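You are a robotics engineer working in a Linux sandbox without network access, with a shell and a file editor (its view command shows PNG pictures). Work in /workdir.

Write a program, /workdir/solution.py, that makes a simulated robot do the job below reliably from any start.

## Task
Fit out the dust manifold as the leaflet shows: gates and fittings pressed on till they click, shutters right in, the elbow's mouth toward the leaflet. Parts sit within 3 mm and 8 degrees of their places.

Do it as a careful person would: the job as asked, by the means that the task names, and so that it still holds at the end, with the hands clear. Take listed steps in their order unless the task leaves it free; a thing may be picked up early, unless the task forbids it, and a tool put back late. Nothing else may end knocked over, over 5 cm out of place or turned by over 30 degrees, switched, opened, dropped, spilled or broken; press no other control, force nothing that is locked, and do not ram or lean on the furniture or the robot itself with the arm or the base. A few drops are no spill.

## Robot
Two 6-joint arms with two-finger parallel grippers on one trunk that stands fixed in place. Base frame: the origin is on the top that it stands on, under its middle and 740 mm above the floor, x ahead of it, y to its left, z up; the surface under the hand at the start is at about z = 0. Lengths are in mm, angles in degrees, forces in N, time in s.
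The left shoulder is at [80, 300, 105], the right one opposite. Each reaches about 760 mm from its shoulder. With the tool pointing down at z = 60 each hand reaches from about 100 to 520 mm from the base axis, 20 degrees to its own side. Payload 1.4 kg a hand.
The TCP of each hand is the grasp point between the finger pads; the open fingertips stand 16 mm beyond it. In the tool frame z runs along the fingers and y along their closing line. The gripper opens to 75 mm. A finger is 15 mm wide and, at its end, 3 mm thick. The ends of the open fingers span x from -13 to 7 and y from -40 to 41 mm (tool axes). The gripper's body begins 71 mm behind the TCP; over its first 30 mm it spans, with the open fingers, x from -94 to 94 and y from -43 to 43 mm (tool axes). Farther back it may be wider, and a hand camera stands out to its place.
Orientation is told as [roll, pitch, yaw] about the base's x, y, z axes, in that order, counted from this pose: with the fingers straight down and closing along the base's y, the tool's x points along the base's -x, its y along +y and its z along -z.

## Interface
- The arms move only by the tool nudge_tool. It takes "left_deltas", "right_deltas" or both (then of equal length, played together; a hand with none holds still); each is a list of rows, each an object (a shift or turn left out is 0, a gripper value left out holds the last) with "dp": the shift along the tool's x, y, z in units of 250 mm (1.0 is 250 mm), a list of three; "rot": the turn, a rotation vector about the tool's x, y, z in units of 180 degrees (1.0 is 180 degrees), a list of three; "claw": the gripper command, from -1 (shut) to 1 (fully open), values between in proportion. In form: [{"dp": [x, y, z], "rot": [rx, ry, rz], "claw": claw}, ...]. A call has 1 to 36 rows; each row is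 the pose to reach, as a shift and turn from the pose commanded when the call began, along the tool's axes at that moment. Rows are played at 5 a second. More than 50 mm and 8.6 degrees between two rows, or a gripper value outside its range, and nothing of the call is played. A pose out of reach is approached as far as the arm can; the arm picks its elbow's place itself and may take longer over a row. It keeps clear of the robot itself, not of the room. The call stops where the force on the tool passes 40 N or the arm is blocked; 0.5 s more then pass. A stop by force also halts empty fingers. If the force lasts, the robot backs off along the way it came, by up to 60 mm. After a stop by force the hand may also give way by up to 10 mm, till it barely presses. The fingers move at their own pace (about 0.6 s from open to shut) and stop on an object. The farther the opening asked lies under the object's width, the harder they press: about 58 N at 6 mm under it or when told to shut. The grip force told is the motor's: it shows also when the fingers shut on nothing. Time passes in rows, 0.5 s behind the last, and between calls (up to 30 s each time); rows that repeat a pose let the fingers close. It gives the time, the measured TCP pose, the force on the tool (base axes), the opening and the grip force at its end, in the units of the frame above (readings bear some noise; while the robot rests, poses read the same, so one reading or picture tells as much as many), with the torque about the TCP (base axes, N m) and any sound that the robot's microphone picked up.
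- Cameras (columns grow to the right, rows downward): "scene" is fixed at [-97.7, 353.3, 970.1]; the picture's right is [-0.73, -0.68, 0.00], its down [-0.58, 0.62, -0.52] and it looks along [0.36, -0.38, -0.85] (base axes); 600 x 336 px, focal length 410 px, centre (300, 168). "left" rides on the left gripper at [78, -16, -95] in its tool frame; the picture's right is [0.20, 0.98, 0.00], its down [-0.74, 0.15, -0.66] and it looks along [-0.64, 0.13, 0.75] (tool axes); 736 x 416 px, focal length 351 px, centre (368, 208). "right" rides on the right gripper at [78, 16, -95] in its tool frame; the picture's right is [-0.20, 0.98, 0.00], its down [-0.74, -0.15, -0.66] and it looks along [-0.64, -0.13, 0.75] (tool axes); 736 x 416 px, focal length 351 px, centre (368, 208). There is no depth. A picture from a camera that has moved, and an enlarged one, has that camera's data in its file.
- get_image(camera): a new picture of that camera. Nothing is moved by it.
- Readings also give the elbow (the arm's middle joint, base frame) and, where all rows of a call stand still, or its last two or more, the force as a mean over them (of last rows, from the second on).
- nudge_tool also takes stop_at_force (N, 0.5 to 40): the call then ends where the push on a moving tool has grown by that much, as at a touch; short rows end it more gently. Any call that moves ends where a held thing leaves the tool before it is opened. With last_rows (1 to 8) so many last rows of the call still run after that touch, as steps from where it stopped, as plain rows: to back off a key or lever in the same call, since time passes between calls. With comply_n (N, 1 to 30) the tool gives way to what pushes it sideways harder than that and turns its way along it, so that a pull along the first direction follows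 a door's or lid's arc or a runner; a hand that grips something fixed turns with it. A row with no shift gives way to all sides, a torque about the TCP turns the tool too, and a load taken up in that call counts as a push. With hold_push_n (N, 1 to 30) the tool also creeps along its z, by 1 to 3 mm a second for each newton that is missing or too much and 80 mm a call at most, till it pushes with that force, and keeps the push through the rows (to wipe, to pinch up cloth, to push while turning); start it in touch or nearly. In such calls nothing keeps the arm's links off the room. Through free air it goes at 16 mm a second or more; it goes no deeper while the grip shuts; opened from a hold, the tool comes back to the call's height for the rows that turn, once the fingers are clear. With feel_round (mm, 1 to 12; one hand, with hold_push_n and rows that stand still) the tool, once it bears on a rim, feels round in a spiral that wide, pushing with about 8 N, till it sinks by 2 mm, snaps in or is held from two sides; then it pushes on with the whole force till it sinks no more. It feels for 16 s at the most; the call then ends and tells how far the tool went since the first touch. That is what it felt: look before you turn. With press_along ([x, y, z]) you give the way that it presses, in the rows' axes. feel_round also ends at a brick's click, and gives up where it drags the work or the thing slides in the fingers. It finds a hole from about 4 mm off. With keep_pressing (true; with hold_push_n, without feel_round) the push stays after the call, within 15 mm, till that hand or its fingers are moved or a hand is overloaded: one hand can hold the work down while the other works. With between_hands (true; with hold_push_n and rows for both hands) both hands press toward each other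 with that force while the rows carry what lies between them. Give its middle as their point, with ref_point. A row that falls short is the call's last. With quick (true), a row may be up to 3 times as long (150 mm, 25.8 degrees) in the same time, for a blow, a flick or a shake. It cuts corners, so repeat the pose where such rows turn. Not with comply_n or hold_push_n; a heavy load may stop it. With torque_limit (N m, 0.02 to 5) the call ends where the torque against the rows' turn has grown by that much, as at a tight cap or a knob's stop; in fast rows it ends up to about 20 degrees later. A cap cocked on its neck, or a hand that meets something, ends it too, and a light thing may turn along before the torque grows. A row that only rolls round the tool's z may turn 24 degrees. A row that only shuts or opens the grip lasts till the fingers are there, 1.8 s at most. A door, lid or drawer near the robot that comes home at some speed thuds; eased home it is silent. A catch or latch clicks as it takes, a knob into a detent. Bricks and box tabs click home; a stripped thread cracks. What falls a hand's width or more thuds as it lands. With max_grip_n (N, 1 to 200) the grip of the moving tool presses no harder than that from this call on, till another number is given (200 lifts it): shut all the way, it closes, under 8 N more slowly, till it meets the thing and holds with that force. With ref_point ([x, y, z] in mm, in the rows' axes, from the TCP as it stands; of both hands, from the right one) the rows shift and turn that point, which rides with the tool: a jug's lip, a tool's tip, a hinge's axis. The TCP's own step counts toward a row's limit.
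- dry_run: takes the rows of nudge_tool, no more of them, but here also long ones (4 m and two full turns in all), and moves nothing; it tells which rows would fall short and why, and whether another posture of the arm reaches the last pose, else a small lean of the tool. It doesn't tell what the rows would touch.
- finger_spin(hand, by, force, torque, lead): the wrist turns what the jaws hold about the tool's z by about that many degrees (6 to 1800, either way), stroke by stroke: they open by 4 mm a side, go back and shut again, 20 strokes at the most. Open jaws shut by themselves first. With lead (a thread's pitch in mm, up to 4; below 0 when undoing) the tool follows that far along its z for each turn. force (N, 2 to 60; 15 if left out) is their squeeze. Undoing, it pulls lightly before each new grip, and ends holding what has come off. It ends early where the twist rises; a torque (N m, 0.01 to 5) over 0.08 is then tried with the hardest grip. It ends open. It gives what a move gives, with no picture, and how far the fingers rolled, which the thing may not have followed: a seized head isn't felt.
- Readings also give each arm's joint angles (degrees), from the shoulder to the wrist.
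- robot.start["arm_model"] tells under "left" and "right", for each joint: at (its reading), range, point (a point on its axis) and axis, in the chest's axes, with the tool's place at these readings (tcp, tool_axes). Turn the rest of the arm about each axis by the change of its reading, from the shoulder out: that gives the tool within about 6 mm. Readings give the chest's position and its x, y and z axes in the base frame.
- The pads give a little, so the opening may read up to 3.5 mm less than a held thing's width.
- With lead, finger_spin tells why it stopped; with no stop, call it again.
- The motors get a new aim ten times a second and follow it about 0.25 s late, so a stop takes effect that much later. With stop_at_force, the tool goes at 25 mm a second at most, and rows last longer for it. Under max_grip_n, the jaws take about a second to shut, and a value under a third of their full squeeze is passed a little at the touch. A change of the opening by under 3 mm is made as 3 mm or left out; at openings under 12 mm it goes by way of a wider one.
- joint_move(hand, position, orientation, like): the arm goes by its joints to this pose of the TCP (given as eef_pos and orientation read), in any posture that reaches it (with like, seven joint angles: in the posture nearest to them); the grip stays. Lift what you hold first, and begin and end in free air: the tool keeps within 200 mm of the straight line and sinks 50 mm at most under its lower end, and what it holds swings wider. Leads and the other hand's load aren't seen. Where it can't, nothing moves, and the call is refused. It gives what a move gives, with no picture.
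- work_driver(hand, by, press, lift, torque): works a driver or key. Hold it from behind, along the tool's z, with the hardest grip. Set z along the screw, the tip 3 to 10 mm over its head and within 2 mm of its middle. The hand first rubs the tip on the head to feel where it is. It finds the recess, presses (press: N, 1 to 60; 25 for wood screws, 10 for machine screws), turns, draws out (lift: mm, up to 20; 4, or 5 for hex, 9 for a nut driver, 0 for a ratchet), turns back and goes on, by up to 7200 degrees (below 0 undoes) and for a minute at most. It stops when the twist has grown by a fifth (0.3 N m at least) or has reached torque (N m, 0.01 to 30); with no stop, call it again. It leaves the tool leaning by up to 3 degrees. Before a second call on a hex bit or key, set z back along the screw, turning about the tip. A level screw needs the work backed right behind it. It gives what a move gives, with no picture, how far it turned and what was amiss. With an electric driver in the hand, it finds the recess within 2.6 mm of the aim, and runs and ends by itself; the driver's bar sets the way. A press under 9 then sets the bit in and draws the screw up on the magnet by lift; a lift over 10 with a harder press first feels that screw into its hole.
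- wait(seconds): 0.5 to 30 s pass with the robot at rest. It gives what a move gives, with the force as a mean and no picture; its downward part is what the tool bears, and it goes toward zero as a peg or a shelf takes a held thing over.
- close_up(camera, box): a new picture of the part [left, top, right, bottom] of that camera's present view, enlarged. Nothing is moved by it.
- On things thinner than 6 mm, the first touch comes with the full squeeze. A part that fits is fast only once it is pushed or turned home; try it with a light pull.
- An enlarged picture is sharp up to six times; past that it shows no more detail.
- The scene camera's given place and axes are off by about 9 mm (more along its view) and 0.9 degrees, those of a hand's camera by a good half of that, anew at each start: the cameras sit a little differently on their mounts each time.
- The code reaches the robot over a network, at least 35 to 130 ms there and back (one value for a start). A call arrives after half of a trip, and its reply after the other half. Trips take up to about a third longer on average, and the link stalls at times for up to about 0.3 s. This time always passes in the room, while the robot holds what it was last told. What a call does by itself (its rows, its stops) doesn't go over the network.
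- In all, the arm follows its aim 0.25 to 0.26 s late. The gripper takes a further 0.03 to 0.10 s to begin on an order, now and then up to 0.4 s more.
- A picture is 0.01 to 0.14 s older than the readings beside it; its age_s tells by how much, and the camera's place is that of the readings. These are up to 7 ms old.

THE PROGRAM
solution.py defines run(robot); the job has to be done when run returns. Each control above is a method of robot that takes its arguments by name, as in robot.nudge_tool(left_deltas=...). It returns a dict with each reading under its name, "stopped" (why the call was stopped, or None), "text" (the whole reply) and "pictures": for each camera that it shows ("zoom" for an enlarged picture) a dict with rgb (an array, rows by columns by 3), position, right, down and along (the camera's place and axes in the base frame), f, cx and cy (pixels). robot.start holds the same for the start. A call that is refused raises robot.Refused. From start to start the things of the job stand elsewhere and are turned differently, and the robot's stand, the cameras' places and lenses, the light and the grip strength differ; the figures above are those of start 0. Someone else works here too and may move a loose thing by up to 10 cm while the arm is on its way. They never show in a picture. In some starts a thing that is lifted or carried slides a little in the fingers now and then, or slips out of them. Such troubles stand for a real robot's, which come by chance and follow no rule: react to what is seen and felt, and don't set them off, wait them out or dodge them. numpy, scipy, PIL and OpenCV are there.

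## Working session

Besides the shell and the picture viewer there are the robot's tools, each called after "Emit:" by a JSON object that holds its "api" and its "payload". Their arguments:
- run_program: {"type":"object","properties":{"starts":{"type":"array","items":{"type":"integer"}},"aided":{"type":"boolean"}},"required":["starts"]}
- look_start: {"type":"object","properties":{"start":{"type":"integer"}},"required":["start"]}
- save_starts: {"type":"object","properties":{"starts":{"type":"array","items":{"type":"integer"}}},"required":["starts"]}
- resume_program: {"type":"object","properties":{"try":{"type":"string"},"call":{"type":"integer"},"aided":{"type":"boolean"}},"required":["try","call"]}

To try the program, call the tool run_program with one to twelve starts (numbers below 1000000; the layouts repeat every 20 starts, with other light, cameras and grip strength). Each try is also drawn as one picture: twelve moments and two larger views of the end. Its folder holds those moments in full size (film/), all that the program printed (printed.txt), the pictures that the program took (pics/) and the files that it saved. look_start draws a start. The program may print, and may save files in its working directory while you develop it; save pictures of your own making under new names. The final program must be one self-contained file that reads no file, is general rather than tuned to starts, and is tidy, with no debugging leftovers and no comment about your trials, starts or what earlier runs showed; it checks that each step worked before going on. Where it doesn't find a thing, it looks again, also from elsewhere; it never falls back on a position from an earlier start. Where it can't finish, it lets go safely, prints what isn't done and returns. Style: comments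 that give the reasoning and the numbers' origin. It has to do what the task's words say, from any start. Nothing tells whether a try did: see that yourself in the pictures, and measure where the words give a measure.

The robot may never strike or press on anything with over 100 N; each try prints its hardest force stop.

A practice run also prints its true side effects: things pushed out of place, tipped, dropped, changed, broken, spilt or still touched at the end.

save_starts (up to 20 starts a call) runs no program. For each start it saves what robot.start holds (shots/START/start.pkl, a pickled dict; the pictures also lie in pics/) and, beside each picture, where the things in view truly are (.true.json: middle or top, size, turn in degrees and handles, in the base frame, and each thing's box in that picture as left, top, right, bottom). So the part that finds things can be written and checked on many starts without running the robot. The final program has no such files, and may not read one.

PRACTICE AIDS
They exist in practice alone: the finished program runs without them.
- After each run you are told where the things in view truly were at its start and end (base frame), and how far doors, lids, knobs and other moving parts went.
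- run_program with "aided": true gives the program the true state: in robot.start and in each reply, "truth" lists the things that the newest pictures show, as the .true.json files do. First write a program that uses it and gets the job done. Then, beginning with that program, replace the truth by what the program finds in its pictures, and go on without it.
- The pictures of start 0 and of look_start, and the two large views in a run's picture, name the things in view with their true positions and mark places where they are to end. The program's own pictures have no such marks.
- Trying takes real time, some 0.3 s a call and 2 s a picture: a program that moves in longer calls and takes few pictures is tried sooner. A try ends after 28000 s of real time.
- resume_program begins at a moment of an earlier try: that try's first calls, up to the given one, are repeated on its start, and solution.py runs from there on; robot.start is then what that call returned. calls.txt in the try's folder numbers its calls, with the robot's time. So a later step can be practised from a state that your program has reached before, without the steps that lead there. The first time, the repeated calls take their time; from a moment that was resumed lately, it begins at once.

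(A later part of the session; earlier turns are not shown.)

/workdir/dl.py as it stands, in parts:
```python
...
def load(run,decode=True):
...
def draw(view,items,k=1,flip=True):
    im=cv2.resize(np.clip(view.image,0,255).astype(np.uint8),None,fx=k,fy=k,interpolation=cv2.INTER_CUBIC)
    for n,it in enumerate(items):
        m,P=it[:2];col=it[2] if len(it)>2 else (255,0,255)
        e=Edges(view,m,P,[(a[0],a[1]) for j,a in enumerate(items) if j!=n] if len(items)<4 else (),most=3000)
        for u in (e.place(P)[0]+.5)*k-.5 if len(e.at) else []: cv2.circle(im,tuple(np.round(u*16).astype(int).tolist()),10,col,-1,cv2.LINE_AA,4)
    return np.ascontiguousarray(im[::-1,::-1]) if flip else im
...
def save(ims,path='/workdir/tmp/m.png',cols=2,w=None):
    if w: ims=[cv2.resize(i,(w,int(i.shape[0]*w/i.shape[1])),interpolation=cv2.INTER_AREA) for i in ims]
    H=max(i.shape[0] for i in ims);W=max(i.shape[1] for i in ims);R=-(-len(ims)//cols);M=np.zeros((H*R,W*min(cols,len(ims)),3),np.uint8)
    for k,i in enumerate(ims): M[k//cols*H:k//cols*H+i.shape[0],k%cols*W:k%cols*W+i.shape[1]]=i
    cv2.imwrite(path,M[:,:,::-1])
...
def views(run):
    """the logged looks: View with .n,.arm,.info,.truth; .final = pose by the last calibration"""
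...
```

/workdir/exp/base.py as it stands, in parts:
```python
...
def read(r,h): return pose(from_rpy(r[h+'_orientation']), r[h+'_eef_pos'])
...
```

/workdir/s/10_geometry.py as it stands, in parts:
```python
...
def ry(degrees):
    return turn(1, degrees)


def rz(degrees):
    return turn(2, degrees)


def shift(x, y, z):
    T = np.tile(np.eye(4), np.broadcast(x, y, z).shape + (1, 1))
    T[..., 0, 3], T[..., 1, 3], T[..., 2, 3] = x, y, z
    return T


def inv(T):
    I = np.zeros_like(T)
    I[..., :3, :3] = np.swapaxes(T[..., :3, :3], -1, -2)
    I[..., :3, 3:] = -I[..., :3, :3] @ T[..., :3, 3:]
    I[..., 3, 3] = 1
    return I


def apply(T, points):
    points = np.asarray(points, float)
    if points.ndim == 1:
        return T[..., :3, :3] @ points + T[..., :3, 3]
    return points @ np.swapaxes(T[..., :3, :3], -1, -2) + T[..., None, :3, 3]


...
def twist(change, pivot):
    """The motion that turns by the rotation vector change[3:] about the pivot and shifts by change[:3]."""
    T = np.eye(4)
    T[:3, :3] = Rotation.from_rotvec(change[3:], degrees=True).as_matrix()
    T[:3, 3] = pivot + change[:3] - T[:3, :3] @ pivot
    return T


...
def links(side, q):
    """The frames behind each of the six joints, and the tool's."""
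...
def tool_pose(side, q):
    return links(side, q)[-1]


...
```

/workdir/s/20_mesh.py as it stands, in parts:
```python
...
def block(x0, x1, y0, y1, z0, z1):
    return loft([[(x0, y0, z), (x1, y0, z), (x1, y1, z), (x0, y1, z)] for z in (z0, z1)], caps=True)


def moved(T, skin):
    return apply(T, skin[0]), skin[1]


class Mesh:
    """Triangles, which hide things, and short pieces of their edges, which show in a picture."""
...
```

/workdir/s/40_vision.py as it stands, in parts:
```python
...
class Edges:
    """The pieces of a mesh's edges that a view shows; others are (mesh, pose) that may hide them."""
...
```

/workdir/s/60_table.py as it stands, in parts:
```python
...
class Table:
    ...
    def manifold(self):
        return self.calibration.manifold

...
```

Emit:
{"api": "run_program", "payload": {"starts": [20,21,22,23,24,25,26,28,32,36], "aided": true}}

```text
start 20: the program ran to its end; ended at 232 s after 103 calls; force stops 0; side effects: none; picture: runs/012_start20/film.png
truly, at the start (base frame, mm): gate shutter middle [188.0, -39.0, 10.0], turned -106.0 degrees; gate shutter middle [143.0, -113.0, 10.0], turned -89.0 degrees; gate shutter middle [287.0, 322.0, 10.0], turned -50.0 degrees; gate shutter middle [263.0, -348.0, 10.0], turned -163.0 degrees; red blast gate middle [300.0, -145.0, 25.0], turned 83.0 degrees; black elbow middle [436.0, 252.0, 23.0], turned -33.0 degrees; yellow blast gate middle [287.0, 23.0, 25.0], turned 131.0 degrees; grey reducer middle [487.0, -432.0, 21.0], turned 97.0 degrees; green blast gate middle [181.0, -231.0, 25.0], turned -157.0 degrees; blue blast gate middle [293.0, 116.0, 25.0], turned -78.0 degrees; blanking cap middle [420.0, -344.0, 12.0], turned -159.0 degrees; leaflet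 middle [611.0, -88.0, 133.0], turned -90.0 degrees; model slat middle [296.0, 559.0, 5.0], turned 0.0 degrees; pointed infill middle [450.0, -596.0, 10.0], turned 0.0 degrees; pointed infill middle [330.0, -596.0, 10.0], turned 0.0 degrees; model slat middle [304.0, 606.0, 5.0], turned 0.0 degrees
truly, at the end (base frame, mm): gate shutter middle [188.0, -39.0, 10.0], turned -106.0 degrees; gate shutter middle [143.0, -113.0, 10.0], turned -89.0 degrees; gate shutter middle [287.0, 322.0, 10.0], turned -50.0 degrees; gate shutter middle [263.0, -348.0, 10.0], turned -163.0 degrees; red blast gate middle [300.0, -145.0, 25.0], turned 83.0 degrees; black elbow middle [436.0, 252.0, 23.0], turned -33.0 degrees; grey reducer middle [487.0, -432.0, 21.0], turned 97.0 degrees; green blast gate middle [181.0, -231.0, 25.0], turned -157.0 degrees; ribbed hose cuff middle [575.0, 190.0, 27.0], turned -176.0 degrees; blanking cap middle [420.0, -344.0, 12.0], turned -159.0 degrees; halved infill middle [215.0, -680.0, 10.0], turned -90.0 degrees; model slat middle [296.0, 559.0, 5.0], turned 0.0 degrees; pointed infill middle [330.0, -596.0, 10.0], turned 0.0 degrees; model slat middle [304.0, 606.0, 5.0], turned 0.0 degrees; under bar middle [388.0, -646.0, 10.0], turned 0.0 degrees; under bar middle [388.0, -690.0, 10.0], turned 0.0 degrees
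done 103 232.4 150.40816473960876 20.242241675

start 21: the program ran to its end; ended at 231 s after 101 calls; force stops 0; side effects: none; picture: runs/012_start21/film.png
truly, at the start (base frame, mm): gate shutter middle [271.0, 31.0, 10.0], turned -110.0 degrees; gate shutter middle [265.0, -89.0, 10.0], turned -77.0 degrees; gate shutter middle [244.0, 349.0, 10.0], turned 33.0 degrees; gate shutter middle [323.0, -339.0, 10.0], turned -58.0 degrees; red blast gate middle [345.0, -177.0, 25.0], turned -157.0 degrees; black elbow middle [522.0, 278.0, 23.0], turned 101.0 degrees; yellow blast gate middle [366.0, -13.0, 25.0], turned -94.0 degrees; grey reducer middle [484.0, -423.0, 21.0], turned 38.0 degrees; green blast gate middle [245.0, -192.0, 25.0], turned 126.0 degrees; ribbed hose cuff middle [231.0, 238.0, 27.0], turned -167.0 degrees; blue blast gate middle [357.0, 170.0, 25.0], turned 168.0 degrees; blanking cap middle [267.0, -489.0, 12.0], turned -75.0 degrees; pointed infill middle [380.0, -546.0, 10.0], turned 0.0 degrees; pointed infill middle [500.0, -546.0, 10.0], turned 0.0 degrees; under bar middle [438.0, -596.0, 10.0], turned 0.0 degrees; leaflet middle [656.0, -70.0, 133.0], turned -89.0 degrees
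truly, at the end (base frame, mm): gate shutter middle [271.0, 31.0, 10.0], turned -110.0 degrees; gate shutter middle [265.0, -89.0, 10.0], turned -77.0 degrees; gate shutter middle [244.0, 349.0, 10.0], turned 33.0 degrees; gate shutter middle [323.0, -339.0, 10.0], turned -58.0 degrees; red blast gate middle [345.0, -177.0, 25.0], turned -157.0 degrees; black elbow middle [522.0, 278.0, 23.0], turned 101.0 degrees; yellow blast gate middle [366.0, -13.0, 25.0], turned -94.0 degrees; grey reducer middle [484.0, -423.0, 21.0], turned 38.0 degrees; green blast gate middle [245.0, -192.0, 25.0], turned 126.0 degrees; blue blast gate middle [357.0, 170.0, 25.0], turned 168.0 degrees; blanking cap middle [267.0, -489.0, 12.0], turned -75.0 degrees; pointed infill middle [380.0, -546.0, 10.0], turned 0.0 degrees; halved infill middle [265.0, -630.0, 10.0], turned -90.0 degrees; under bar middle [438.0, -596.0, 10.0], turned 0.0 degrees; pointed infill middle [500.0, -546.0, 10.0], turned 0.0 degrees; under bar middle [438.0, -640.0, 10.0], turned 0.0 degrees
done 101 231.2 153.8546802997589 20.856784527

start 22: the program ran to its end; ended at 270 s after 120 calls; force stops 0; side effects: none; picture: runs/012_start22/film.png
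truly, at the start (base frame, mm): gate shutter middle [242.0, 118.0, 10.0], turned 2.0 degrees; gate shutter middle [226.0, -28.0, 10.0], turned -87.0 degrees; gate shutter middle [311.0, 427.0, 10.0], turned -84.0 degrees; gate shutter middle [260.0, -316.0, 10.0], turned -178.0 degrees; red blast gate middle [339.0, -58.0, 25.0], turned -80.0 degrees; black elbow middle [428.0, 340.0, 23.0], turned -41.0 degrees; yellow blast gate middle [363.0, 97.0, 25.0], turned 45.0 degrees; grey reducer middle [452.0, -198.0, 21.0], turned 11.0 degrees; green blast gate middle [353.0, -173.0, 25.0], turned 113.0 degrees; ribbed hose cuff middle [522.0, 438.0, 27.0], turned 92.0 degrees; blue blast gate middle [255.0, 249.0, 25.0], turned -132.0 degrees; blanking cap middle [503.0, -345.0, 12.0], turned 126.0 degrees; pointed infill middle [380.0, -446.0, 10.0], turned 0.0 degrees; pointed infill middle [500.0, -446.0, 10.0], turned 0.0 degrees; under bar middle [438.0, -496.0, 10.0], turned 0.0 degrees; under bar middle [438.0, -540.0, 10.0], turned 0.0 degrees
truly, at the end (base frame, mm): gate shutter middle [242.0, 118.0, 10.0], turned 2.0 degrees; gate shutter middle [226.0, -28.0, 10.0], turned -87.0 degrees; gate shutter middle [311.0, 427.0, 10.0], turned -84.0 degrees; gate shutter middle [260.0, -316.0, 10.0], turned -178.0 degrees; red blast gate middle [339.0, -58.0, 25.0], turned -80.0 degrees; black elbow middle [428.0, 340.0, 23.0], turned -41.0 degrees; yellow blast gate middle [363.0, 97.0, 25.0], turned 45.0 degrees; grey reducer middle [452.0, -198.0, 21.0], turned 11.0 degrees; green blast gate middle [353.0, -173.0, 25.0], turned 113.0 degrees; blue blast gate middle [255.0, 249.0, 25.0], turned -132.0 degrees; blanking cap middle [503.0, -345.0, 12.0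], turned 126.0 degrees; pointed infill middle [380.0, -446.0, 10.0], turned 0.0 degrees; halved infill middle [265.0, -530.0, 10.0], turned -90.0 degrees; under bar middle [438.0, -496.0, 10.0], turned 0.0 degrees; under bar middle [438.0, -540.0, 10.0], turned 0.0 degrees; pointed infill middle [500.0, -446.0, 10.0], turned 0.0 degrees
done 120 270.1 157.99833989143372 18.903856956

start 23: the program ran to its end; ended at 231 s after 106 calls; force stops 0; side effects: none; picture: runs/012_start23/film.png
truly, at the start (base frame, mm): gate shutter middle [262.0, 51.0, 10.0], turned 79.0 degrees; gate shutter middle [192.0, -36.0, 10.0], turned -81.0 degrees; gate shutter middle [238.0, 305.0, 10.0], turned -42.0 degrees; gate shutter middle [266.0, -397.0, 10.0], turned 62.0 degrees; black elbow middle [465.0, 301.0, 23.0], turned 60.0 degrees; yellow blast gate middle [290.0, 148.0, 25.0], turned -117.0 degrees; grey reducer middle [531.0, -282.0, 21.0], turned 125.0 degrees; green blast gate middle [215.0, -250.0, 25.0], turned 139.0 degrees; ribbed hose cuff middle [330.0, 297.0, 27.0], turned -117.0 degrees; blue blast gate middle [154.0, 183.0, 25.0], turned 117.0 degrees; blanking cap middle [417.0, -376.0, 12.0], turned 44.0 degrees; pointed infill middle [450.0, -496.0, 10.0], turned 0.0 degrees; pointed infill middle [330.0, -496.0, 10.0], turned 0.0 degrees; under bar middle [388.0, -546.0, 10.0], turned 0.0 degrees; under bar middle [388.0, -590.0, 10.0], turned 0.0 degrees; halved infill middle [215.0, -580.0, 10.0], turned -90.0 degrees
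truly, at the end (base frame, mm): gate shutter middle [262.0, 51.0, 10.0], turned 79.0 degrees; gate shutter middle [192.0, -36.0, 10.0], turned -81.0 degrees; gate shutter middle [238.0, 305.0, 10.0], turned -42.0 degrees; gate shutter middle [266.0, -397.0, 10.0], turned 62.0 degrees; red blast gate middle [279.0, -148.0, 25.0], turned 48.0 degrees; black elbow middle [465.0, 301.0, 23.0], turned 60.0 degrees; yellow blast gate middle [290.0, 148.0, 25.0], turned -117.0 degrees; grey reducer middle [531.0, -282.0, 21.0], turned 125.0 degrees; green blast gate middle [215.0, -250.0, 25.0], turned 139.0 degrees; ribbed hose cuff middle [330.0, 297.0, 27.0], turned -117.0 degrees; blue blast gate middle [154.0, 183.0, 25.0], turned 117.0 degrees; blanking cap middle [417.0, -376.0, 12.0], turned 44.0 degrees; pointed infill middle [330.0, -496.0, 10.0], turned 0.0 degrees; under bar middle [388.0, -546.0, 10.0], turned 0.0 degrees; pointed infill middle [450.0, -496.0, 10.0], turned 0.0 degrees; halved infill middle [215.0, -580.0, 10.0], turned -90.0 degrees
done 106 231.0 154.77629232406616 22.711836703

start 24: the program ran to its end; ended at 220 s after 103 calls; force stops 0; side effects: none; picture: runs/012_start24/film.png
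truly, at the start (base frame, mm): gate shutter middle [260.0, 61.0, 10.0], turned -73.0 degrees; gate shutter middle [188.0, -59.0, 10.0], turned -101.0 degrees; gate shutter middle [164.0, 224.0, 10.0], turned 10.0 degrees; gate shutter middle [161.0, -239.0, 10.0], turned -101.0 degrees; red blast gate middle [319.0, -25.0, 25.0], turned 175.0 degrees; black elbow middle [391.0, 367.0, 23.0], turned 27.0 degrees; yellow blast gate middle [277.0, 199.0, 25.0], turned 124.0 degrees; grey reducer middle [318.0, -321.0, 21.0], turned -166.0 degrees; green blast gate middle [298.0, -143.0, 25.0], turned -110.0 degrees; ribbed hose cuff middle [282.0, 310.0, 27.0], turned 62.0 degrees; blue blast gate middle [404.0, 260.0, 25.0], turned 156.0 degrees; blanking cap middle [411.0, -395.0, 12.0], turned -84.0 degrees; pointed infill middle [450.0, -496.0, 10.0], turned 0.0 degrees; pointed infill middle [330.0, -496.0, 10.0], turned 0.0 degrees; under bar middle [388.0, -546.0, 10.0], turned 0.0 degrees; under bar middle [388.0, -590.0, 10.0], turned 0.0 degrees
truly, at the end (base frame, mm): gate shutter middle [260.0, 61.0, 10.0], turned -73.0 degrees; gate shutter middle [188.0, -59.0, 10.0], turned -101.0 degrees; gate shutter middle [164.0, 224.0, 10.0], turned 10.0 degrees; gate shutter middle [161.0, -239.0, 10.0], turned -101.0 degrees; red blast gate middle [319.0, -25.0, 25.0], turned 175.0 degrees; black elbow middle [391.0, 367.0, 23.0], turned 27.0 degrees; yellow blast gate middle [277.0, 199.0, 25.0], turned 124.0 degrees; grey reducer middle [318.0, -321.0, 21.0], turned -166.0 degrees; green blast gate middle [298.0, -143.0, 25.0], turned -110.0 degrees; ribbed hose cuff middle [282.0, 310.0, 27.0], turned 62.0 degrees; blue blast gate middle [404.0, 260.0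, 25.0], turned 156.0 degrees; blanking cap middle [411.0, -395.0, 12.0], turned -84.0 degrees; model slat middle [296.0, 659.0, 5.0], turned 0.0 degrees; model slat middle [304.0, 706.0, 5.0], turned 0.0 degrees; pointed infill middle [330.0, -496.0, 10.0], turned 0.0 degrees; model slat middle [292.0, 753.0, 5.0], turned 0.0 degrees
done 103 220.3 140.39307379722595 18.118699886

start 25: the program ran to its end; ended at 222 s after 100 calls; force stops 0; side effects: none; picture: runs/012_start25/film.png
truly, at the start (base frame, mm): gate shutter middle [178.0, 68.0, 10.0], turned -89.0 degrees; gate shutter middle [168.0, -83.0, 10.0], turned -79.0 degrees; gate shutter middle [257.0, 385.0, 10.0], turned -95.0 degrees; gate shutter middle [6.0, -153.0, 10.0], turned -143.0 degrees; red blast gate middle [281.0, -65.0, 25.0], turned 127.0 degrees; black elbow middle [567.0, 355.0, 23.0], turned 100.0 degrees; yellow blast gate middle [275.0, 95.0, 25.0], turned 72.0 degrees; grey reducer middle [498.0, -214.0, 21.0], turned 36.0 degrees; green blast gate middle [228.0, -167.0, 25.0], turned 177.0 degrees; ribbed hose cuff middle [129.0, 140.0, 27.0], turned 171.0 degrees; blue blast gate middle [274.0, 242.0, 25.0], turned -170.0 degrees; blanking cap middle [277.0, -423.0, 12.0], turned 111.0 degrees; pointed infill middle [400.0, -496.0, 10.0], turned 0.0 degrees; pointed infill middle [280.0, -496.0, 10.0], turned 0.0 degrees; leaflet middle [552.0, 55.0, 133.0], turned -90.0 degrees; under bar middle [338.0, -546.0, 10.0], turned 0.0 degrees
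truly, at the end (base frame, mm): gate shutter middle [168.0, -83.0, 10.0], turned -79.0 degrees; gate shutter middle [257.0, 385.0, 10.0], turned -95.0 degrees; gate shutter middle [6.0, -153.0, 10.0], turned -143.0 degrees; black elbow middle [567.0, 355.0, 23.0], turned 100.0 degrees; yellow blast gate middle [275.0, 95.0, 25.0], turned 72.0 degrees; grey reducer middle [498.0, -214.0, 21.0], turned 36.0 degrees; green blast gate middle [228.0, -167.0, 25.0], turned 177.0 degrees; ribbed hose cuff middle [129.0, 140.0, 27.0], turned 171.0 degrees; blue blast gate middle [274.0, 242.0, 25.0], turned -170.0 degrees; blanking cap middle [277.0, -423.0, 12.0], turned 111.0 degrees; pointed infill middle [280.0, -496.0, 10.0], turned 0.0 degrees; under bar middle [338.0, -546.0, 10.0], turned 0.0 degrees; pointed infill middle [400.0, -496.0, 10.0], turned 0.0 degrees; under bar middle [338.0, -590.0, 10.0], turned 0.0 degrees; frame stile middle [328.0, -642.0, 10.0], turned 0.0 degrees; model slat middle [246.0, 659.0, 5.0], turned 0.0 degrees
done 100 221.9 133.76727986335754 16.74921668

start 26: the program ran to its end; ended at 243 s after 109 calls; force stops 0; side effects: none; picture: runs/012_start26/film.png
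truly, at the start (base frame, mm): gate shutter middle [327.0, 78.0, 10.0], turned -96.0 degrees; gate shutter middle [213.0, -21.0, 10.0], turned 178.0 degrees; gate shutter middle [311.0, 442.0, 10.0], turned 25.0 degrees; gate shutter middle [274.0, -219.0, 10.0], turned -152.0 degrees; yellow blast gate middle [337.0, 238.0, 25.0], turned -101.0 degrees; grey reducer middle [499.0, -384.0, 21.0], turned -177.0 degrees; green blast gate middle [439.0, -208.0, 25.0], turned -63.0 degrees; ribbed hose cuff middle [188.0, 198.0, 27.0], turned -54.0 degrees; blue blast gate middle [449.0, 322.0, 25.0], turned -42.0 degrees; blanking cap middle [550.0, -250.0, 12.0], turned -4.0 degrees; pointed infill middle [380.0, -446.0, 10.0], turned 0.0 degrees; pointed infill middle [500.0, -446.0, 10.0], turned 0.0 degrees; under bar middle [438.0, -496.0, 10.0], turned 0.0 degrees; under bar middle [438.0, -540.0, 10.0], turned 0.0 degrees; halved infill middle [265.0, -530.0, 10.0], turned -90.0 degrees; frame stile middle [428.0, -592.0, 10.0], turned 0.0 degrees
truly, at the end (base frame, mm): gate shutter middle [327.0, 78.0, 10.0], turned -96.0 degrees; gate shutter middle [213.0, -21.0, 10.0], turned 178.0 degrees; gate shutter middle [311.0, 442.0, 10.0], turned 25.0 degrees; gate shutter middle [274.0, -219.0, 10.0], turned -152.0 degrees; red blast gate middle [325.0, -18.0, 25.0], turned 153.0 degrees; black elbow middle [585.0, 467.0, 23.0], turned -129.0 degrees; yellow blast gate middle [337.0, 238.0, 25.0], turned -101.0 degrees; grey reducer middle [499.0, -384.0, 21.0], turned -177.0 degrees; green blast gate middle [439.0, -208.0, 25.0], turned -63.0 degrees; ribbed hose cuff middle [188.0, 198.0, 27.0], turned -54.0 degrees; blue blast gate middle [449.0,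 322.0, 25.0], turned -42.0 degrees; blanking cap middle [550.0, -250.0, 12.0], turned -4.0 degrees; model slat middle [346.0, 709.0, 5.0], turned 0.0 degrees; model slat middle [354.0, 756.0, 5.0], turned 0.0 degrees
done 109 242.9 153.22286939620972 20.423492605

start 28: the program ran to its end; ended at 240 s after 107 calls; force stops 0; side effects: none; picture: runs/012_start28/film.png
truly, at the start (base frame, mm): gate shutter middle [205.0, -62.0, 10.0], turned -81.0 degrees; gate shutter middle [165.0, -158.0, 10.0], turned 80.0 degrees; gate shutter middle [126.0, 201.0, 10.0], turned -179.0 degrees; gate shutter middle [320.0, -381.0, 10.0], turned -133.0 degrees; red blast gate middle [312.0, -258.0, 25.0], turned -160.0 degrees; black elbow middle [436.0, 211.0, 23.0], turned -109.0 degrees; yellow blast gate middle [232.0, 25.0, 25.0], turned -107.0 degrees; grey reducer middle [166.0, -269.0, 21.0], turned 39.0 degrees; green blast gate middle [446.0, -387.0, 25.0], turned -62.0 degrees; ribbed hose cuff middle [330.0, 283.0, 27.0], turned 65.0 degrees; blue blast gate middle [336.0, 98.0, 25.0], turned 45.0 degrees; leaflet middle [612.0, -118.0, 133.0], turned -88.0 degrees; model slat middle [296.0, 559.0, 5.0], turned 0.0 degrees; pointed infill middle [450.0, -596.0, 10.0], turned 0.0 degrees; model slat middle [304.0, 606.0, 5.0], turned 0.0 degrees; under bar middle [388.0, -646.0, 10.0], turned 0.0 degrees
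truly, at the end (base frame, mm): gate shutter middle [205.0, -62.0, 10.0], turned -81.0 degrees; gate shutter middle [165.0, -158.0, 10.0], turned 80.0 degrees; gate shutter middle [126.0, 201.0, 10.0], turned -179.0 degrees; gate shutter middle [320.0, -381.0, 10.0], turned -133.0 degrees; red blast gate middle [312.0, -258.0, 25.0], turned -160.0 degrees; black elbow middle [436.0, 211.0, 23.0], turned -109.0 degrees; yellow blast gate middle [232.0, 25.0, 25.0], turned -107.0 degrees; grey reducer middle [166.0, -269.0, 21.0], turned 39.0 degrees; green blast gate middle [446.0, -387.0, 25.0], turned -62.0 degrees; ribbed hose cuff middle [330.0, 283.0, 27.0], turned 65.0 degrees; blue blast gate middle [336.0, 98.0, 25.0], turned 45.0 degrees; leaflet middle [612.0, -118.0, 133.0], turned -88.0 degrees; pointed infill middle [330.0, -596.0, 10.0], turned 0.0 degrees; pointed infill middle [450.0, -596.0, 10.0], turned 0.0 degrees; under bar middle [388.0, -646.0, 10.0], turned 0.0 degrees; halved infill middle [215.0, -680.0, 10.0], turned -90.0 degrees
done 107 239.4 151.85673427581787 22.513186802

start 32: the program ran to its end; ended at 239 s after 106 calls; force stops 0; side effects: none; picture: runs/012_start32/film.png
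truly, at the start (base frame, mm): gate shutter middle [161.0, -152.0, 10.0], turned -108.0 degrees; gate shutter middle [300.0, -170.0, 10.0], turned -93.0 degrees; gate shutter middle [280.0, 281.0, 10.0], turned 23.0 degrees; gate shutter middle [157.0, -490.0, 10.0], turned 88.0 degrees; red blast gate middle [335.0, -292.0, 25.0], turned 82.0 degrees; black elbow middle [564.0, 111.0, 23.0], turned 9.0 degrees; yellow blast gate middle [337.0, -43.0, 25.0], turned -167.0 degrees; grey reducer middle [295.0, -424.0, 21.0], turned 122.0 degrees; green blast gate middle [437.0, -410.0, 25.0], turned -87.0 degrees; blue blast gate middle [375.0, 97.0, 25.0], turned -90.0 degrees; blanking cap middle [560.0, -495.0, 12.0], turned -167.0 degrees; model slat middle [346.0, 509.0, 5.0], turned 0.0 degrees; leaflet middle [641.0, -218.0, 133.0], turned -91.0 degrees; model slat middle [354.0, 556.0, 5.0], turned 0.0 degrees; model slat middle [342.0, 603.0, 5.0], turned 0.0 degrees; forked post middle [180.0, 561.0, 10.0], turned 0.0 degrees
truly, at the end (base frame, mm): gate shutter middle [161.0, -152.0, 10.0], turned -108.0 degrees; gate shutter middle [300.0, -170.0, 10.0], turned -93.0 degrees; gate shutter middle [280.0, 281.0, 10.0], turned 23.0 degrees; gate shutter middle [157.0, -490.0, 10.0], turned 88.0 degrees; red blast gate middle [335.0, -292.0, 25.0], turned 82.0 degrees; black elbow middle [564.0, 111.0, 23.0], turned 9.0 degrees; yellow blast gate middle [337.0, -43.0, 25.0], turned -167.0 degrees; grey reducer middle [295.0, -424.0, 21.0], turned 122.0 degrees; green blast gate middle [437.0, -410.0, 25.0], turned -87.0 degrees; blue blast gate middle [375.0, 97.0, 25.0], turned -90.0 degrees; model slat middle [346.0, 509.0, 5.0], turned 0.0 degrees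; model slat middle [354.0, 556.0, 5.0], turned 0.0 degrees; forked post middle [180.0, 561.0, 10.0], turned 0.0 degrees; halved infill middle [265.0, -730.0, 10.0], turned -90.0 degrees; model slat middle [342.0, 603.0, 5.0], turned 0.0 degrees; pointed infill middle [380.0, -646.0, 10.0], turned 0.0 degrees
done 106 238.8 150.34499287605286 19.524733811

start 36: the program ran to its end; ended at 280 s after 126 calls; force stops 0; side effects: none; picture: runs/012_start36/film.png
truly, at the start (base frame, mm): gate shutter middle [254.0, -187.0, 10.0], turned -96.0 degrees; gate shutter middle [146.0, 18.0, 10.0], turned 95.0 degrees; gate shutter middle [267.0, -640.0, 10.0], turned 154.0 degrees; red blast gate middle [378.0, -280.0, 25.0], turned 168.0 degrees; black elbow middle [511.0, 126.0, 23.0], turned -64.0 degrees; yellow blast gate middle [388.0, -116.0, 25.0], turned 101.0 degrees; grey reducer middle [635.0, -623.0, 21.0], turned -70.0 degrees; green blast gate middle [270.0, -490.0, 25.0], turned -69.0 degrees; ribbed hose cuff middle [132.0, 141.0, 27.0], turned 61.0 degrees; blue blast gate middle [227.0, -106.0, 25.0], turned -69.0 degrees; blanking cap middle [55.0, -459.0, 12.0], turned 32.0 degrees; model slat middle [346.0, 409.0, 5.0], turned 0.0 degrees; model slat middle [354.0, 456.0, 5.0], turned 0.0 degrees; model slat middle [342.0, 503.0, 5.0], turned 0.0 degrees; leaflet middle [656.0, -259.0, 133.0], turned -87.0 degrees; forked post middle [180.0, 461.0, 10.0], turned 0.0 degrees
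truly, at the end (base frame, mm): gate shutter middle [254.0, -187.0, 10.0], turned -96.0 degrees; gate shutter middle [250.0, -340.0, 10.0], turned -80.0 degrees; gate shutter middle [146.0, 18.0, 10.0], turned 95.0 degrees; gate shutter middle [267.0, -640.0, 10.0], turned 154.0 degrees; red blast gate middle [378.0, -280.0, 25.0], turned 168.0 degrees; black elbow middle [511.0, 126.0, 23.0], turned -64.0 degrees; yellow blast gate middle [388.0, -116.0, 25.0], turned 101.0 degrees; grey reducer middle [635.0, -623.0, 21.0], turned -70.0 degrees; green blast gate middle [270.0, -490.0, 25.0], turned -69.0 degrees; ribbed hose cuff middle [132.0, 141.0, 27.0], turned 61.0 degrees; blue blast gate middle [227.0, -106.0, 25.0], turned -69.0 degrees; blanking cap middle [55.0, -459.0, 12.0], turned 32.0 degrees; pointed infill middle [500.0, -746.0, 10.0], turned 0.0 degrees; model slat middle [346.0, 409.0, 5.0], turned 0.0 degrees; under bar middle [438.0, -796.0, 10.0], turned 0.0 degrees; model slat middle [354.0, 456.0, 5.0], turned 0.0 degrees
  [19] big lag [ 0.04 -0.34  0.72  7.32  1.02  0.23] at [ -57.15  -43.47  111.63   83.22   53.76 -102.63]
  [20] big lag [ 0.31  0.67 -1.2   5.9   0.47 -0.47] at [ -55.75  -41.27  109.43   83.22   53.76 -101.03]
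  [30] big lag [-0.36  2.17 -3.03  2.35  1.1   1.34] at [ -76.58   40.73   40.8    70.07   50.21 -101.95]
done 126 279.6 168.6169891357422 21.433177985
```

```bash
cd /workdir; cat > tmp/t6.py <<'E'
exec(open('/workdir/dl.py').read())
L=load('012_start36',False)
for n,name,kw,r in L:
    if 17<=n<=22 or 29<=n<=31:
        if name=='nudge_tool': print(n,len(kw.get('left_deltas',[])),r['time_s'],r['left_joint angles'],r['left_eef_pos'],r['left_wrist_force'],r['left_ft_torque'])
        if name=='note:play': print('   ',kw['aim'],kw['lag'],kw['q0'])
q=[-57.15,-43.47,111.63,76,53.76,-102.63];fr=links(1,q);print(apply(inv(fr[2])@fr[6],[78,-16,-95]),apply(inv(fr[2])@fr[6],[-94,0,-86]))
P=[]
for run in sorted(glob.glob('runs/012*')):
    L=load(run[5:],False);P+=[e[2] for e in L if e[1]=='note:play']
    c=[e[2] for e in L if e[1]=='note:calib'][-1];lf=[t for e in L for t in e[3].get('truth',[]) if t['name']=='leaflet' and abs(t['centre'][1]-c['values'][19])<200]
    print(run[-2:],c['values'][[0,1,2,3,4,5,9,10,11,12,13,14]].round(1),c['values'][18:],'leaflet',lf and (apply(inv(c['manifold']),lf[0]['centre']).round(),round(lf[0]['yaw']+90-c['values'][20],1)))
lag=np.array([p['lag'] for p in P]);mv=np.array([p['bare']-p['q0'] for p in P])
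for j in range(6): print(j,'up',np.percentile(lag[mv[:,j]>3,j],[2,10,50,90,98]),'down',np.percentile(lag[mv[:,j]<-3,j],[2,10,50,90,98]))
E
python3 tmp/t6.py; cat runs/012_start36/debug.txt runs/012_start20/debug.txt
```

```text
17 3 27.5 [-24.7, -14.2, 0.0, 85.6, 74.7, 90.2, 0.1] [301.0, 411.7, 272.0] [-0.2, 1.1, 1.4] [0.03, -0.02, -0.02]
    [ 24.3 -13.9  86.1  76.    1.    0.8] [-0.43  0.23  0.61  1.16  0.76  0.74] [ 25.09 -15.78  84.37  74.7   -0.39  -0.3 ]
18 0 31.8 [-24.7, -14.2, 0.0, 85.7, 74.8, 90.3, 0.1] [301.0, 411.4, 271.6] [-0.7, 1.0, 0.4] [0.02, -0.03, -0.05]
19 0 33.4 [-24.7, -14.2, 0.0, 85.7, 74.8, 90.2, 0.1] [300.9, 411.3, 271.4] [-0.1, 0.9, 1.4] [0.03, -0.03, -0.03]
    [ -57.15  -43.47  111.63   83.22   53.76 -102.63] [ 0.04 -0.34  0.72  7.32  1.02  0.23] [-24.65 -15.48  86.28  75.67  -0.34  -0.51]
20 0 34.6 [-24.7, -14.2, 0.0, 85.7, 74.8, 90.3, 0.1] [300.9, 411.3, 271.3] [0.0, 1.0, 0.5] [0.01, -0.05, -0.04]
    [ -55.75  -41.27  109.43   83.22   53.76 -101.03] [ 0.31  0.67 -1.2   5.9   0.47 -0.47] [ -57.2   -43.11  110.88   75.38   52.63 -102.88]
22 0 38.9 [-24.6, -14.2, 0.0, 85.8, 74.8, 90.3, 0.1] [300.8, 411.1, 270.9] [-0.4, -0.3, 1.2] [0.01, -0.03, -0.05]
30 7 56.6 [76.2, 38.7, 0.0, 43.5, 68.0, 139.1, -103.2] [329.2, -152.1, 277.9] [0.8, 5.3, -1.9] [0.0, 0.02, 0.0]
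    [ -76.58   40.73   40.8    70.07   50.21 -101.95] [-0.36  2.17 -3.03  2.35  1.1   1.34] [ -66.78   14.42   79.29   57.51   38.75 -108.99]
31 3 57.8 [75.7, 39.0, 0.0, 42.6, 68.4, 139.2, -103.1] [333.8, -149.4, 280.4] [0.6, 2.1, -1.2] [0.02, 0.03, 0.0]
    [ -75.18   40.73   40.8    70.07   50.21 -101.95] [ 0.49  1.69 -1.71  1.55  0.92  1.06] [ -76.09   38.43   43.99   67.56   49.   -103.42]
[259.92 129.95  45.88] [273.3   35.92 -98.69]
20 [-1.2  1.1 -1.4  0.1  2.   0.9 -0.7  0.4 -0.   0.7 -0.4  3.4] [ 421.26 -106.31   -0.83] leaflet (array([189.,  21., 133.]), np.float64(0.8))
21 [ 0.2  0.7 -0.3 -0.3  0.3  3.2 -1.   0.3  0.3  0.4  0.6  0.5] [473.52 -54.33  -0.56] leaflet (array([183., -14., 133.]), np.float64(1.6))
22 [ 0.3  0.7 -0.6 -0.7 -1.5 -2.4 -1.4  0.4 -0.   0.8  0.9 -4. ] [475.02  46.93  -0.51] leaflet (array([184.,  29., 133.]), np.float64(-1.5))
23 [-1.8  1.1 -1.7 -2.9  2.9 -1.7 -1.   1.5 -1.5 -0.9  0.7  3.8] [433.56  -3.5   -0.21] leaflet (array([185.,   4., 133.]), np.float64(0.2))
24 [ 0.7  1.   0.7  0.1 -1.7  0.5 -0.6  0.4  0.1  0.4 -0.4 -0.4] [422.22  -3.38  -0.36] leaflet (array([177.,   7., 133.]), np.float64(1.4))
25 [ 3.1  0.6 -0.2  0.8 -1.7 -3.2  0.9  0.4 -0.8 -3.7  1.9 -1.4] [380.84  13.52   2.14] leaflet (array([173.,  35., 133.]), np.float64(-2.1))
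26 [ 1.5  0.6  0.   0.7  0.6 -2.6  0.8  0.3 -0.2 -2.1  0.3 -4.6] [474.82  62.67   1.3 ] leaflet (array([175.,   2., 133.]), np.float64(-2.3))
28 [ 1.5  1.5 -0.8  2.1  0.5 -2.   1.4  0.5 -0.5 -2.1 -0.2  2.2] [426.38 -91.62   1.55] leaflet (array([185., -31., 133.]), np.float64(0.5))
32 [ 0.4  0.8 -0.4  0.9  1.3  8.2 -0.6  0.3 -0.3 -0.3  0.4  0.8] [ 474.12 -151.83    0.43] leaflet (array([166., -67., 133.]), np.float64(-1.4))
36 [ 3.7  1.3 -0.1  3.5 -0.   1.8  4.1  0.  -0.9 -5.7 -1.7  2.4] [ 491.48 -226.64    3.59] leaflet (array([162., -43., 133.]), np.float64(-0.6))
0 up [-0.09  0.11  0.4   0.57  0.74] down [-0.79 -0.63 -0.38 -0.07  0.04]
1 up [0.2  0.45 0.89 1.32 1.63] down [-1.67 -1.35 -0.65 -0.27  0.05]
2 up [0.3  0.52 0.81 1.14 1.28] down [-2.1  -1.7  -1.04 -0.65 -0.43]
3 up [-0.02  0.35  0.78  1.2   1.44] down [-1.6  -1.37 -0.94 -0.46 -0.18]
4 up [0.27 0.6  1.08 1.4  1.59] down [-1.47 -1.43 -1.   -0.55 -0.39]
5 up [0.38 0.53 0.92 1.25 1.41] down [-1.48 -1.13 -0.89 -0.55  0.05]
[29] sight left 0.46 q [ -67.   15.   80.   59.   38. -109.] miss 0 -> [-0.01  0.01 -0.07  0.    0.01 -0.  ]
[32] sight left 0.48 q [ -76.   40.   43.   70.   49. -103.] miss [-1.96 -0.56 -1.18 -0.07 -0.21 -0.36] -> [-0.3  -0.02 -0.68  0.   -0.14 -0.13]
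[35] sight left 0.46 q [ -60.   23.   77.   41.   19. -107.] miss [-0.89  0.28 -2.45  0.25  1.22  0.27] -> [ 0.68  0.72 -0.03  0.08  0.3   0.1 ]
[38] sight left 0.48 q [-33.  34.  50.  69. -39.  41.] miss [ 2.68  3.04  0.58  0.51 -0.42  0.52] -> [ 0.63  0.83  1.5   0.18 -0.19  0.16]
[42] sight left 0.48 q [ -52.    7.  106.   16.    6. -110.] miss [-1.28 -0.81  0.11  0.19 -0.11 -0.12] -> [-1.1  -0.52  0.02  0.12 -0.11 -0.11]
[49] sight right 0.50 q [ -53.  -42.  123.   62.   56. -107.] miss [-20.83 -43.43   5.37  -8.51  -4.23  -0.03] -> [ 0.06 -0.02 -0.04  0.02 -0.19  0.  ]
[53] sight right 0.43 q [ 27.   9.  82.  76. -26.   6.] miss [12.03 19.93  3.74  0.15 -3.26  0.02] -> [-0.17  0.35 -0.13 -0.05 -0.19  0.09]
[56] sight right 0.44 q [11. 11. 87. 63. -8. 24.] miss [-0.98  0.27 -0.16  0.03 -0.32 -0.06] -> [-0.57  0.15 -0.18  0.   -0.24 -0.02]
[59] sight right 0.44 q [-3. -2. 90. 72.  8. 41.] miss [ 0.78  0.17 -0.04  0.09 -0.34 -0.11] -> [ 0.42  0.09 -0.15  0.06 -0.25 -0.06]
[62] sight right 0.44 q [ 23.  -1.  90.  66.  -3. -53.] miss [-0.   -3.39 -0.29 -0.72 -0.11 -0.27] -> [-0.05 -2.08 -0.43 -0.47 -0.19 -0.19]
values [   3.71    1.34   -0.12    3.46   -0.01    1.81   -0.26   -0.18   -0.03    4.1     0.04   -0.86   -5.73   -1.68    2.44   -0.05   -0.16   -0.12  491.48 -226.64    3.59] 101.14282751083374
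[14] sight left 0.45 q [ -65.   -3.   89.   82.   45. -111.] miss 0 -> [ 0.01  0.    0.02 -0.   -0.04  0.  ]
[17] sight left 0.42 q [-52.  17.  80.  46.   1.  72.] miss [-0.66  3.18 -5.58  0.63  0.69  0.24] -> [-0.09  0.49 -0.84  0.1   0.15 -0.02]
[20] sight left 0.41 q [ -62.   38.   50.   83.   31. -107.] miss [ 0.51 -0.88  0.53  0.06  0.11  0.24] -> [ 0.22 -0.41 -0.15  0.    0.04  0.12]
[22] sight left 0.44 q [ -42.  -19.  113.   42.    5. -112.] miss [-2.7  -0.01 -2.46  0.12  0.16 -0.14] -> [-1.58  0.22 -0.88  0.1   0.03 -0.07]
[25] sight left 0.42 q [-30.  39.  46.  76. -40.  46.] miss [ 1.3   0.01  0.81  0.07  0.36 -0.06] -> [ 1.22  0.06  0.38  0.05  0.25 -0.04]
[30] sight right 0.43 q [ 68.  36.  76.  85. -56. 102.] miss [12.74  1.62  1.73 -3.46  1.28  2.17] -> [ 0.01 -0.01 -0.02 -0.02  0.02 -0.  ]
[32] sight right 0.40 q [ 56. -11. 122.  48. -45. 110.] miss [-2.58  0.03  1.03 -0.18 -0.5   0.43] -> [-1.02  0.27 -0.79 -0.03 -0.03  0.17]
[35] sight right 0.42 q [ 37.  17.  75.  72.  -8. -47.] miss [-0.42 -0.93  2.28 -0.25  0.09  0.07] -> [-0.    0.1   1.27  0.02  0.02  0.17]
[39] sight right 0.42 q [ -32.  -23.  122.   65.   59. -109.] miss [ 1.29  0.51  1.22  0.23 -0.56 -0.19] -> [ 0.38 -0.09 -0.01  0.13 -0.24 -0.11]
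[42] sight right 0.45 q [ 4. 11. 86. 76. 41.  1.] miss [ 1.17 -1.01  0.85 -0.08 -0.04  0.18] -> [ 0.98 -0.63  0.63 -0.05  0.03  0.11]
values [  -1.18    1.13   -1.36    0.05    1.98    0.94   -0.17   -0.12    0.01   -0.74    0.43   -0.03    0.68   -0.42    3.41    0.18    0.05    0.08  421.26 -106.31   -0.83] 89.16364908218384
```

```bash
cd /workdir && cat >> dl.py <<'E'
def calviews(run):
    """views with the pose given by the run's last calibration"""
    L=load(run,False);cal=[e[2] for e in L if e[1]=='note:calib'][-1];V=views(run);things={}
    for e in L:
        for t in e[3].get('truth',[]): things[(t['name'],tuple(t['centre']))]=t
    for v in V:
        k=int(v.side<0);x=cal['values'][9*k:9*k+9]
        v.pose=tool_pose(v.side,v.info['bare']+x[:6])@twist(np.r_[0,0,0,x[6:]],np.zeros(3))@cal['mounts'][k];v.things=list(things.values())
    return V
E
cat > tmp/t7.py <<'E'
exec(open('/workdir/dl.py').read())
ims=[]
for run in ('012_start20','012_start32'):
    V=calviews(run);lf=[t for t in V[0].things if t['name']=='leaflet' and abs(t['centre'][1]-V[0].manifold[1,3])<200][0];print(lf)
    P=shift(*lf['centre'][:2],0)@rz(lf['yaw']+90)
    m=Mesh(moved(shift(-96,0,0)@ry(30),block(0,3,-210,210,0,306)));b=Mesh(block(-96.5,96.5,-210,210,0,265))
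    sc=[len(Edges(v,m,P).at) for v in V]
    for i in np.argsort(sc)[::-1][:3]: ims.append(draw(V[i],[(m,P)]))
save(ims)
E
python3 tmp/t7.py
```

```text
{'name': 'leaflet', 'centre': [611.0, -88.0, 133.0], 'size': [420.0, 193.0, 265.0], 'yaw': -90.0, 'tilt': 0, 'foot_top_z': [0.0, 265.0]}
{'name': 'leaflet', 'centre': [641.0, -218.0, 133.0], 'size': [420.0, 193.0, 265.0], 'yaw': -91.0, 'tilt': 0, 'foot_top_z': [0.0, 265.0]}
```

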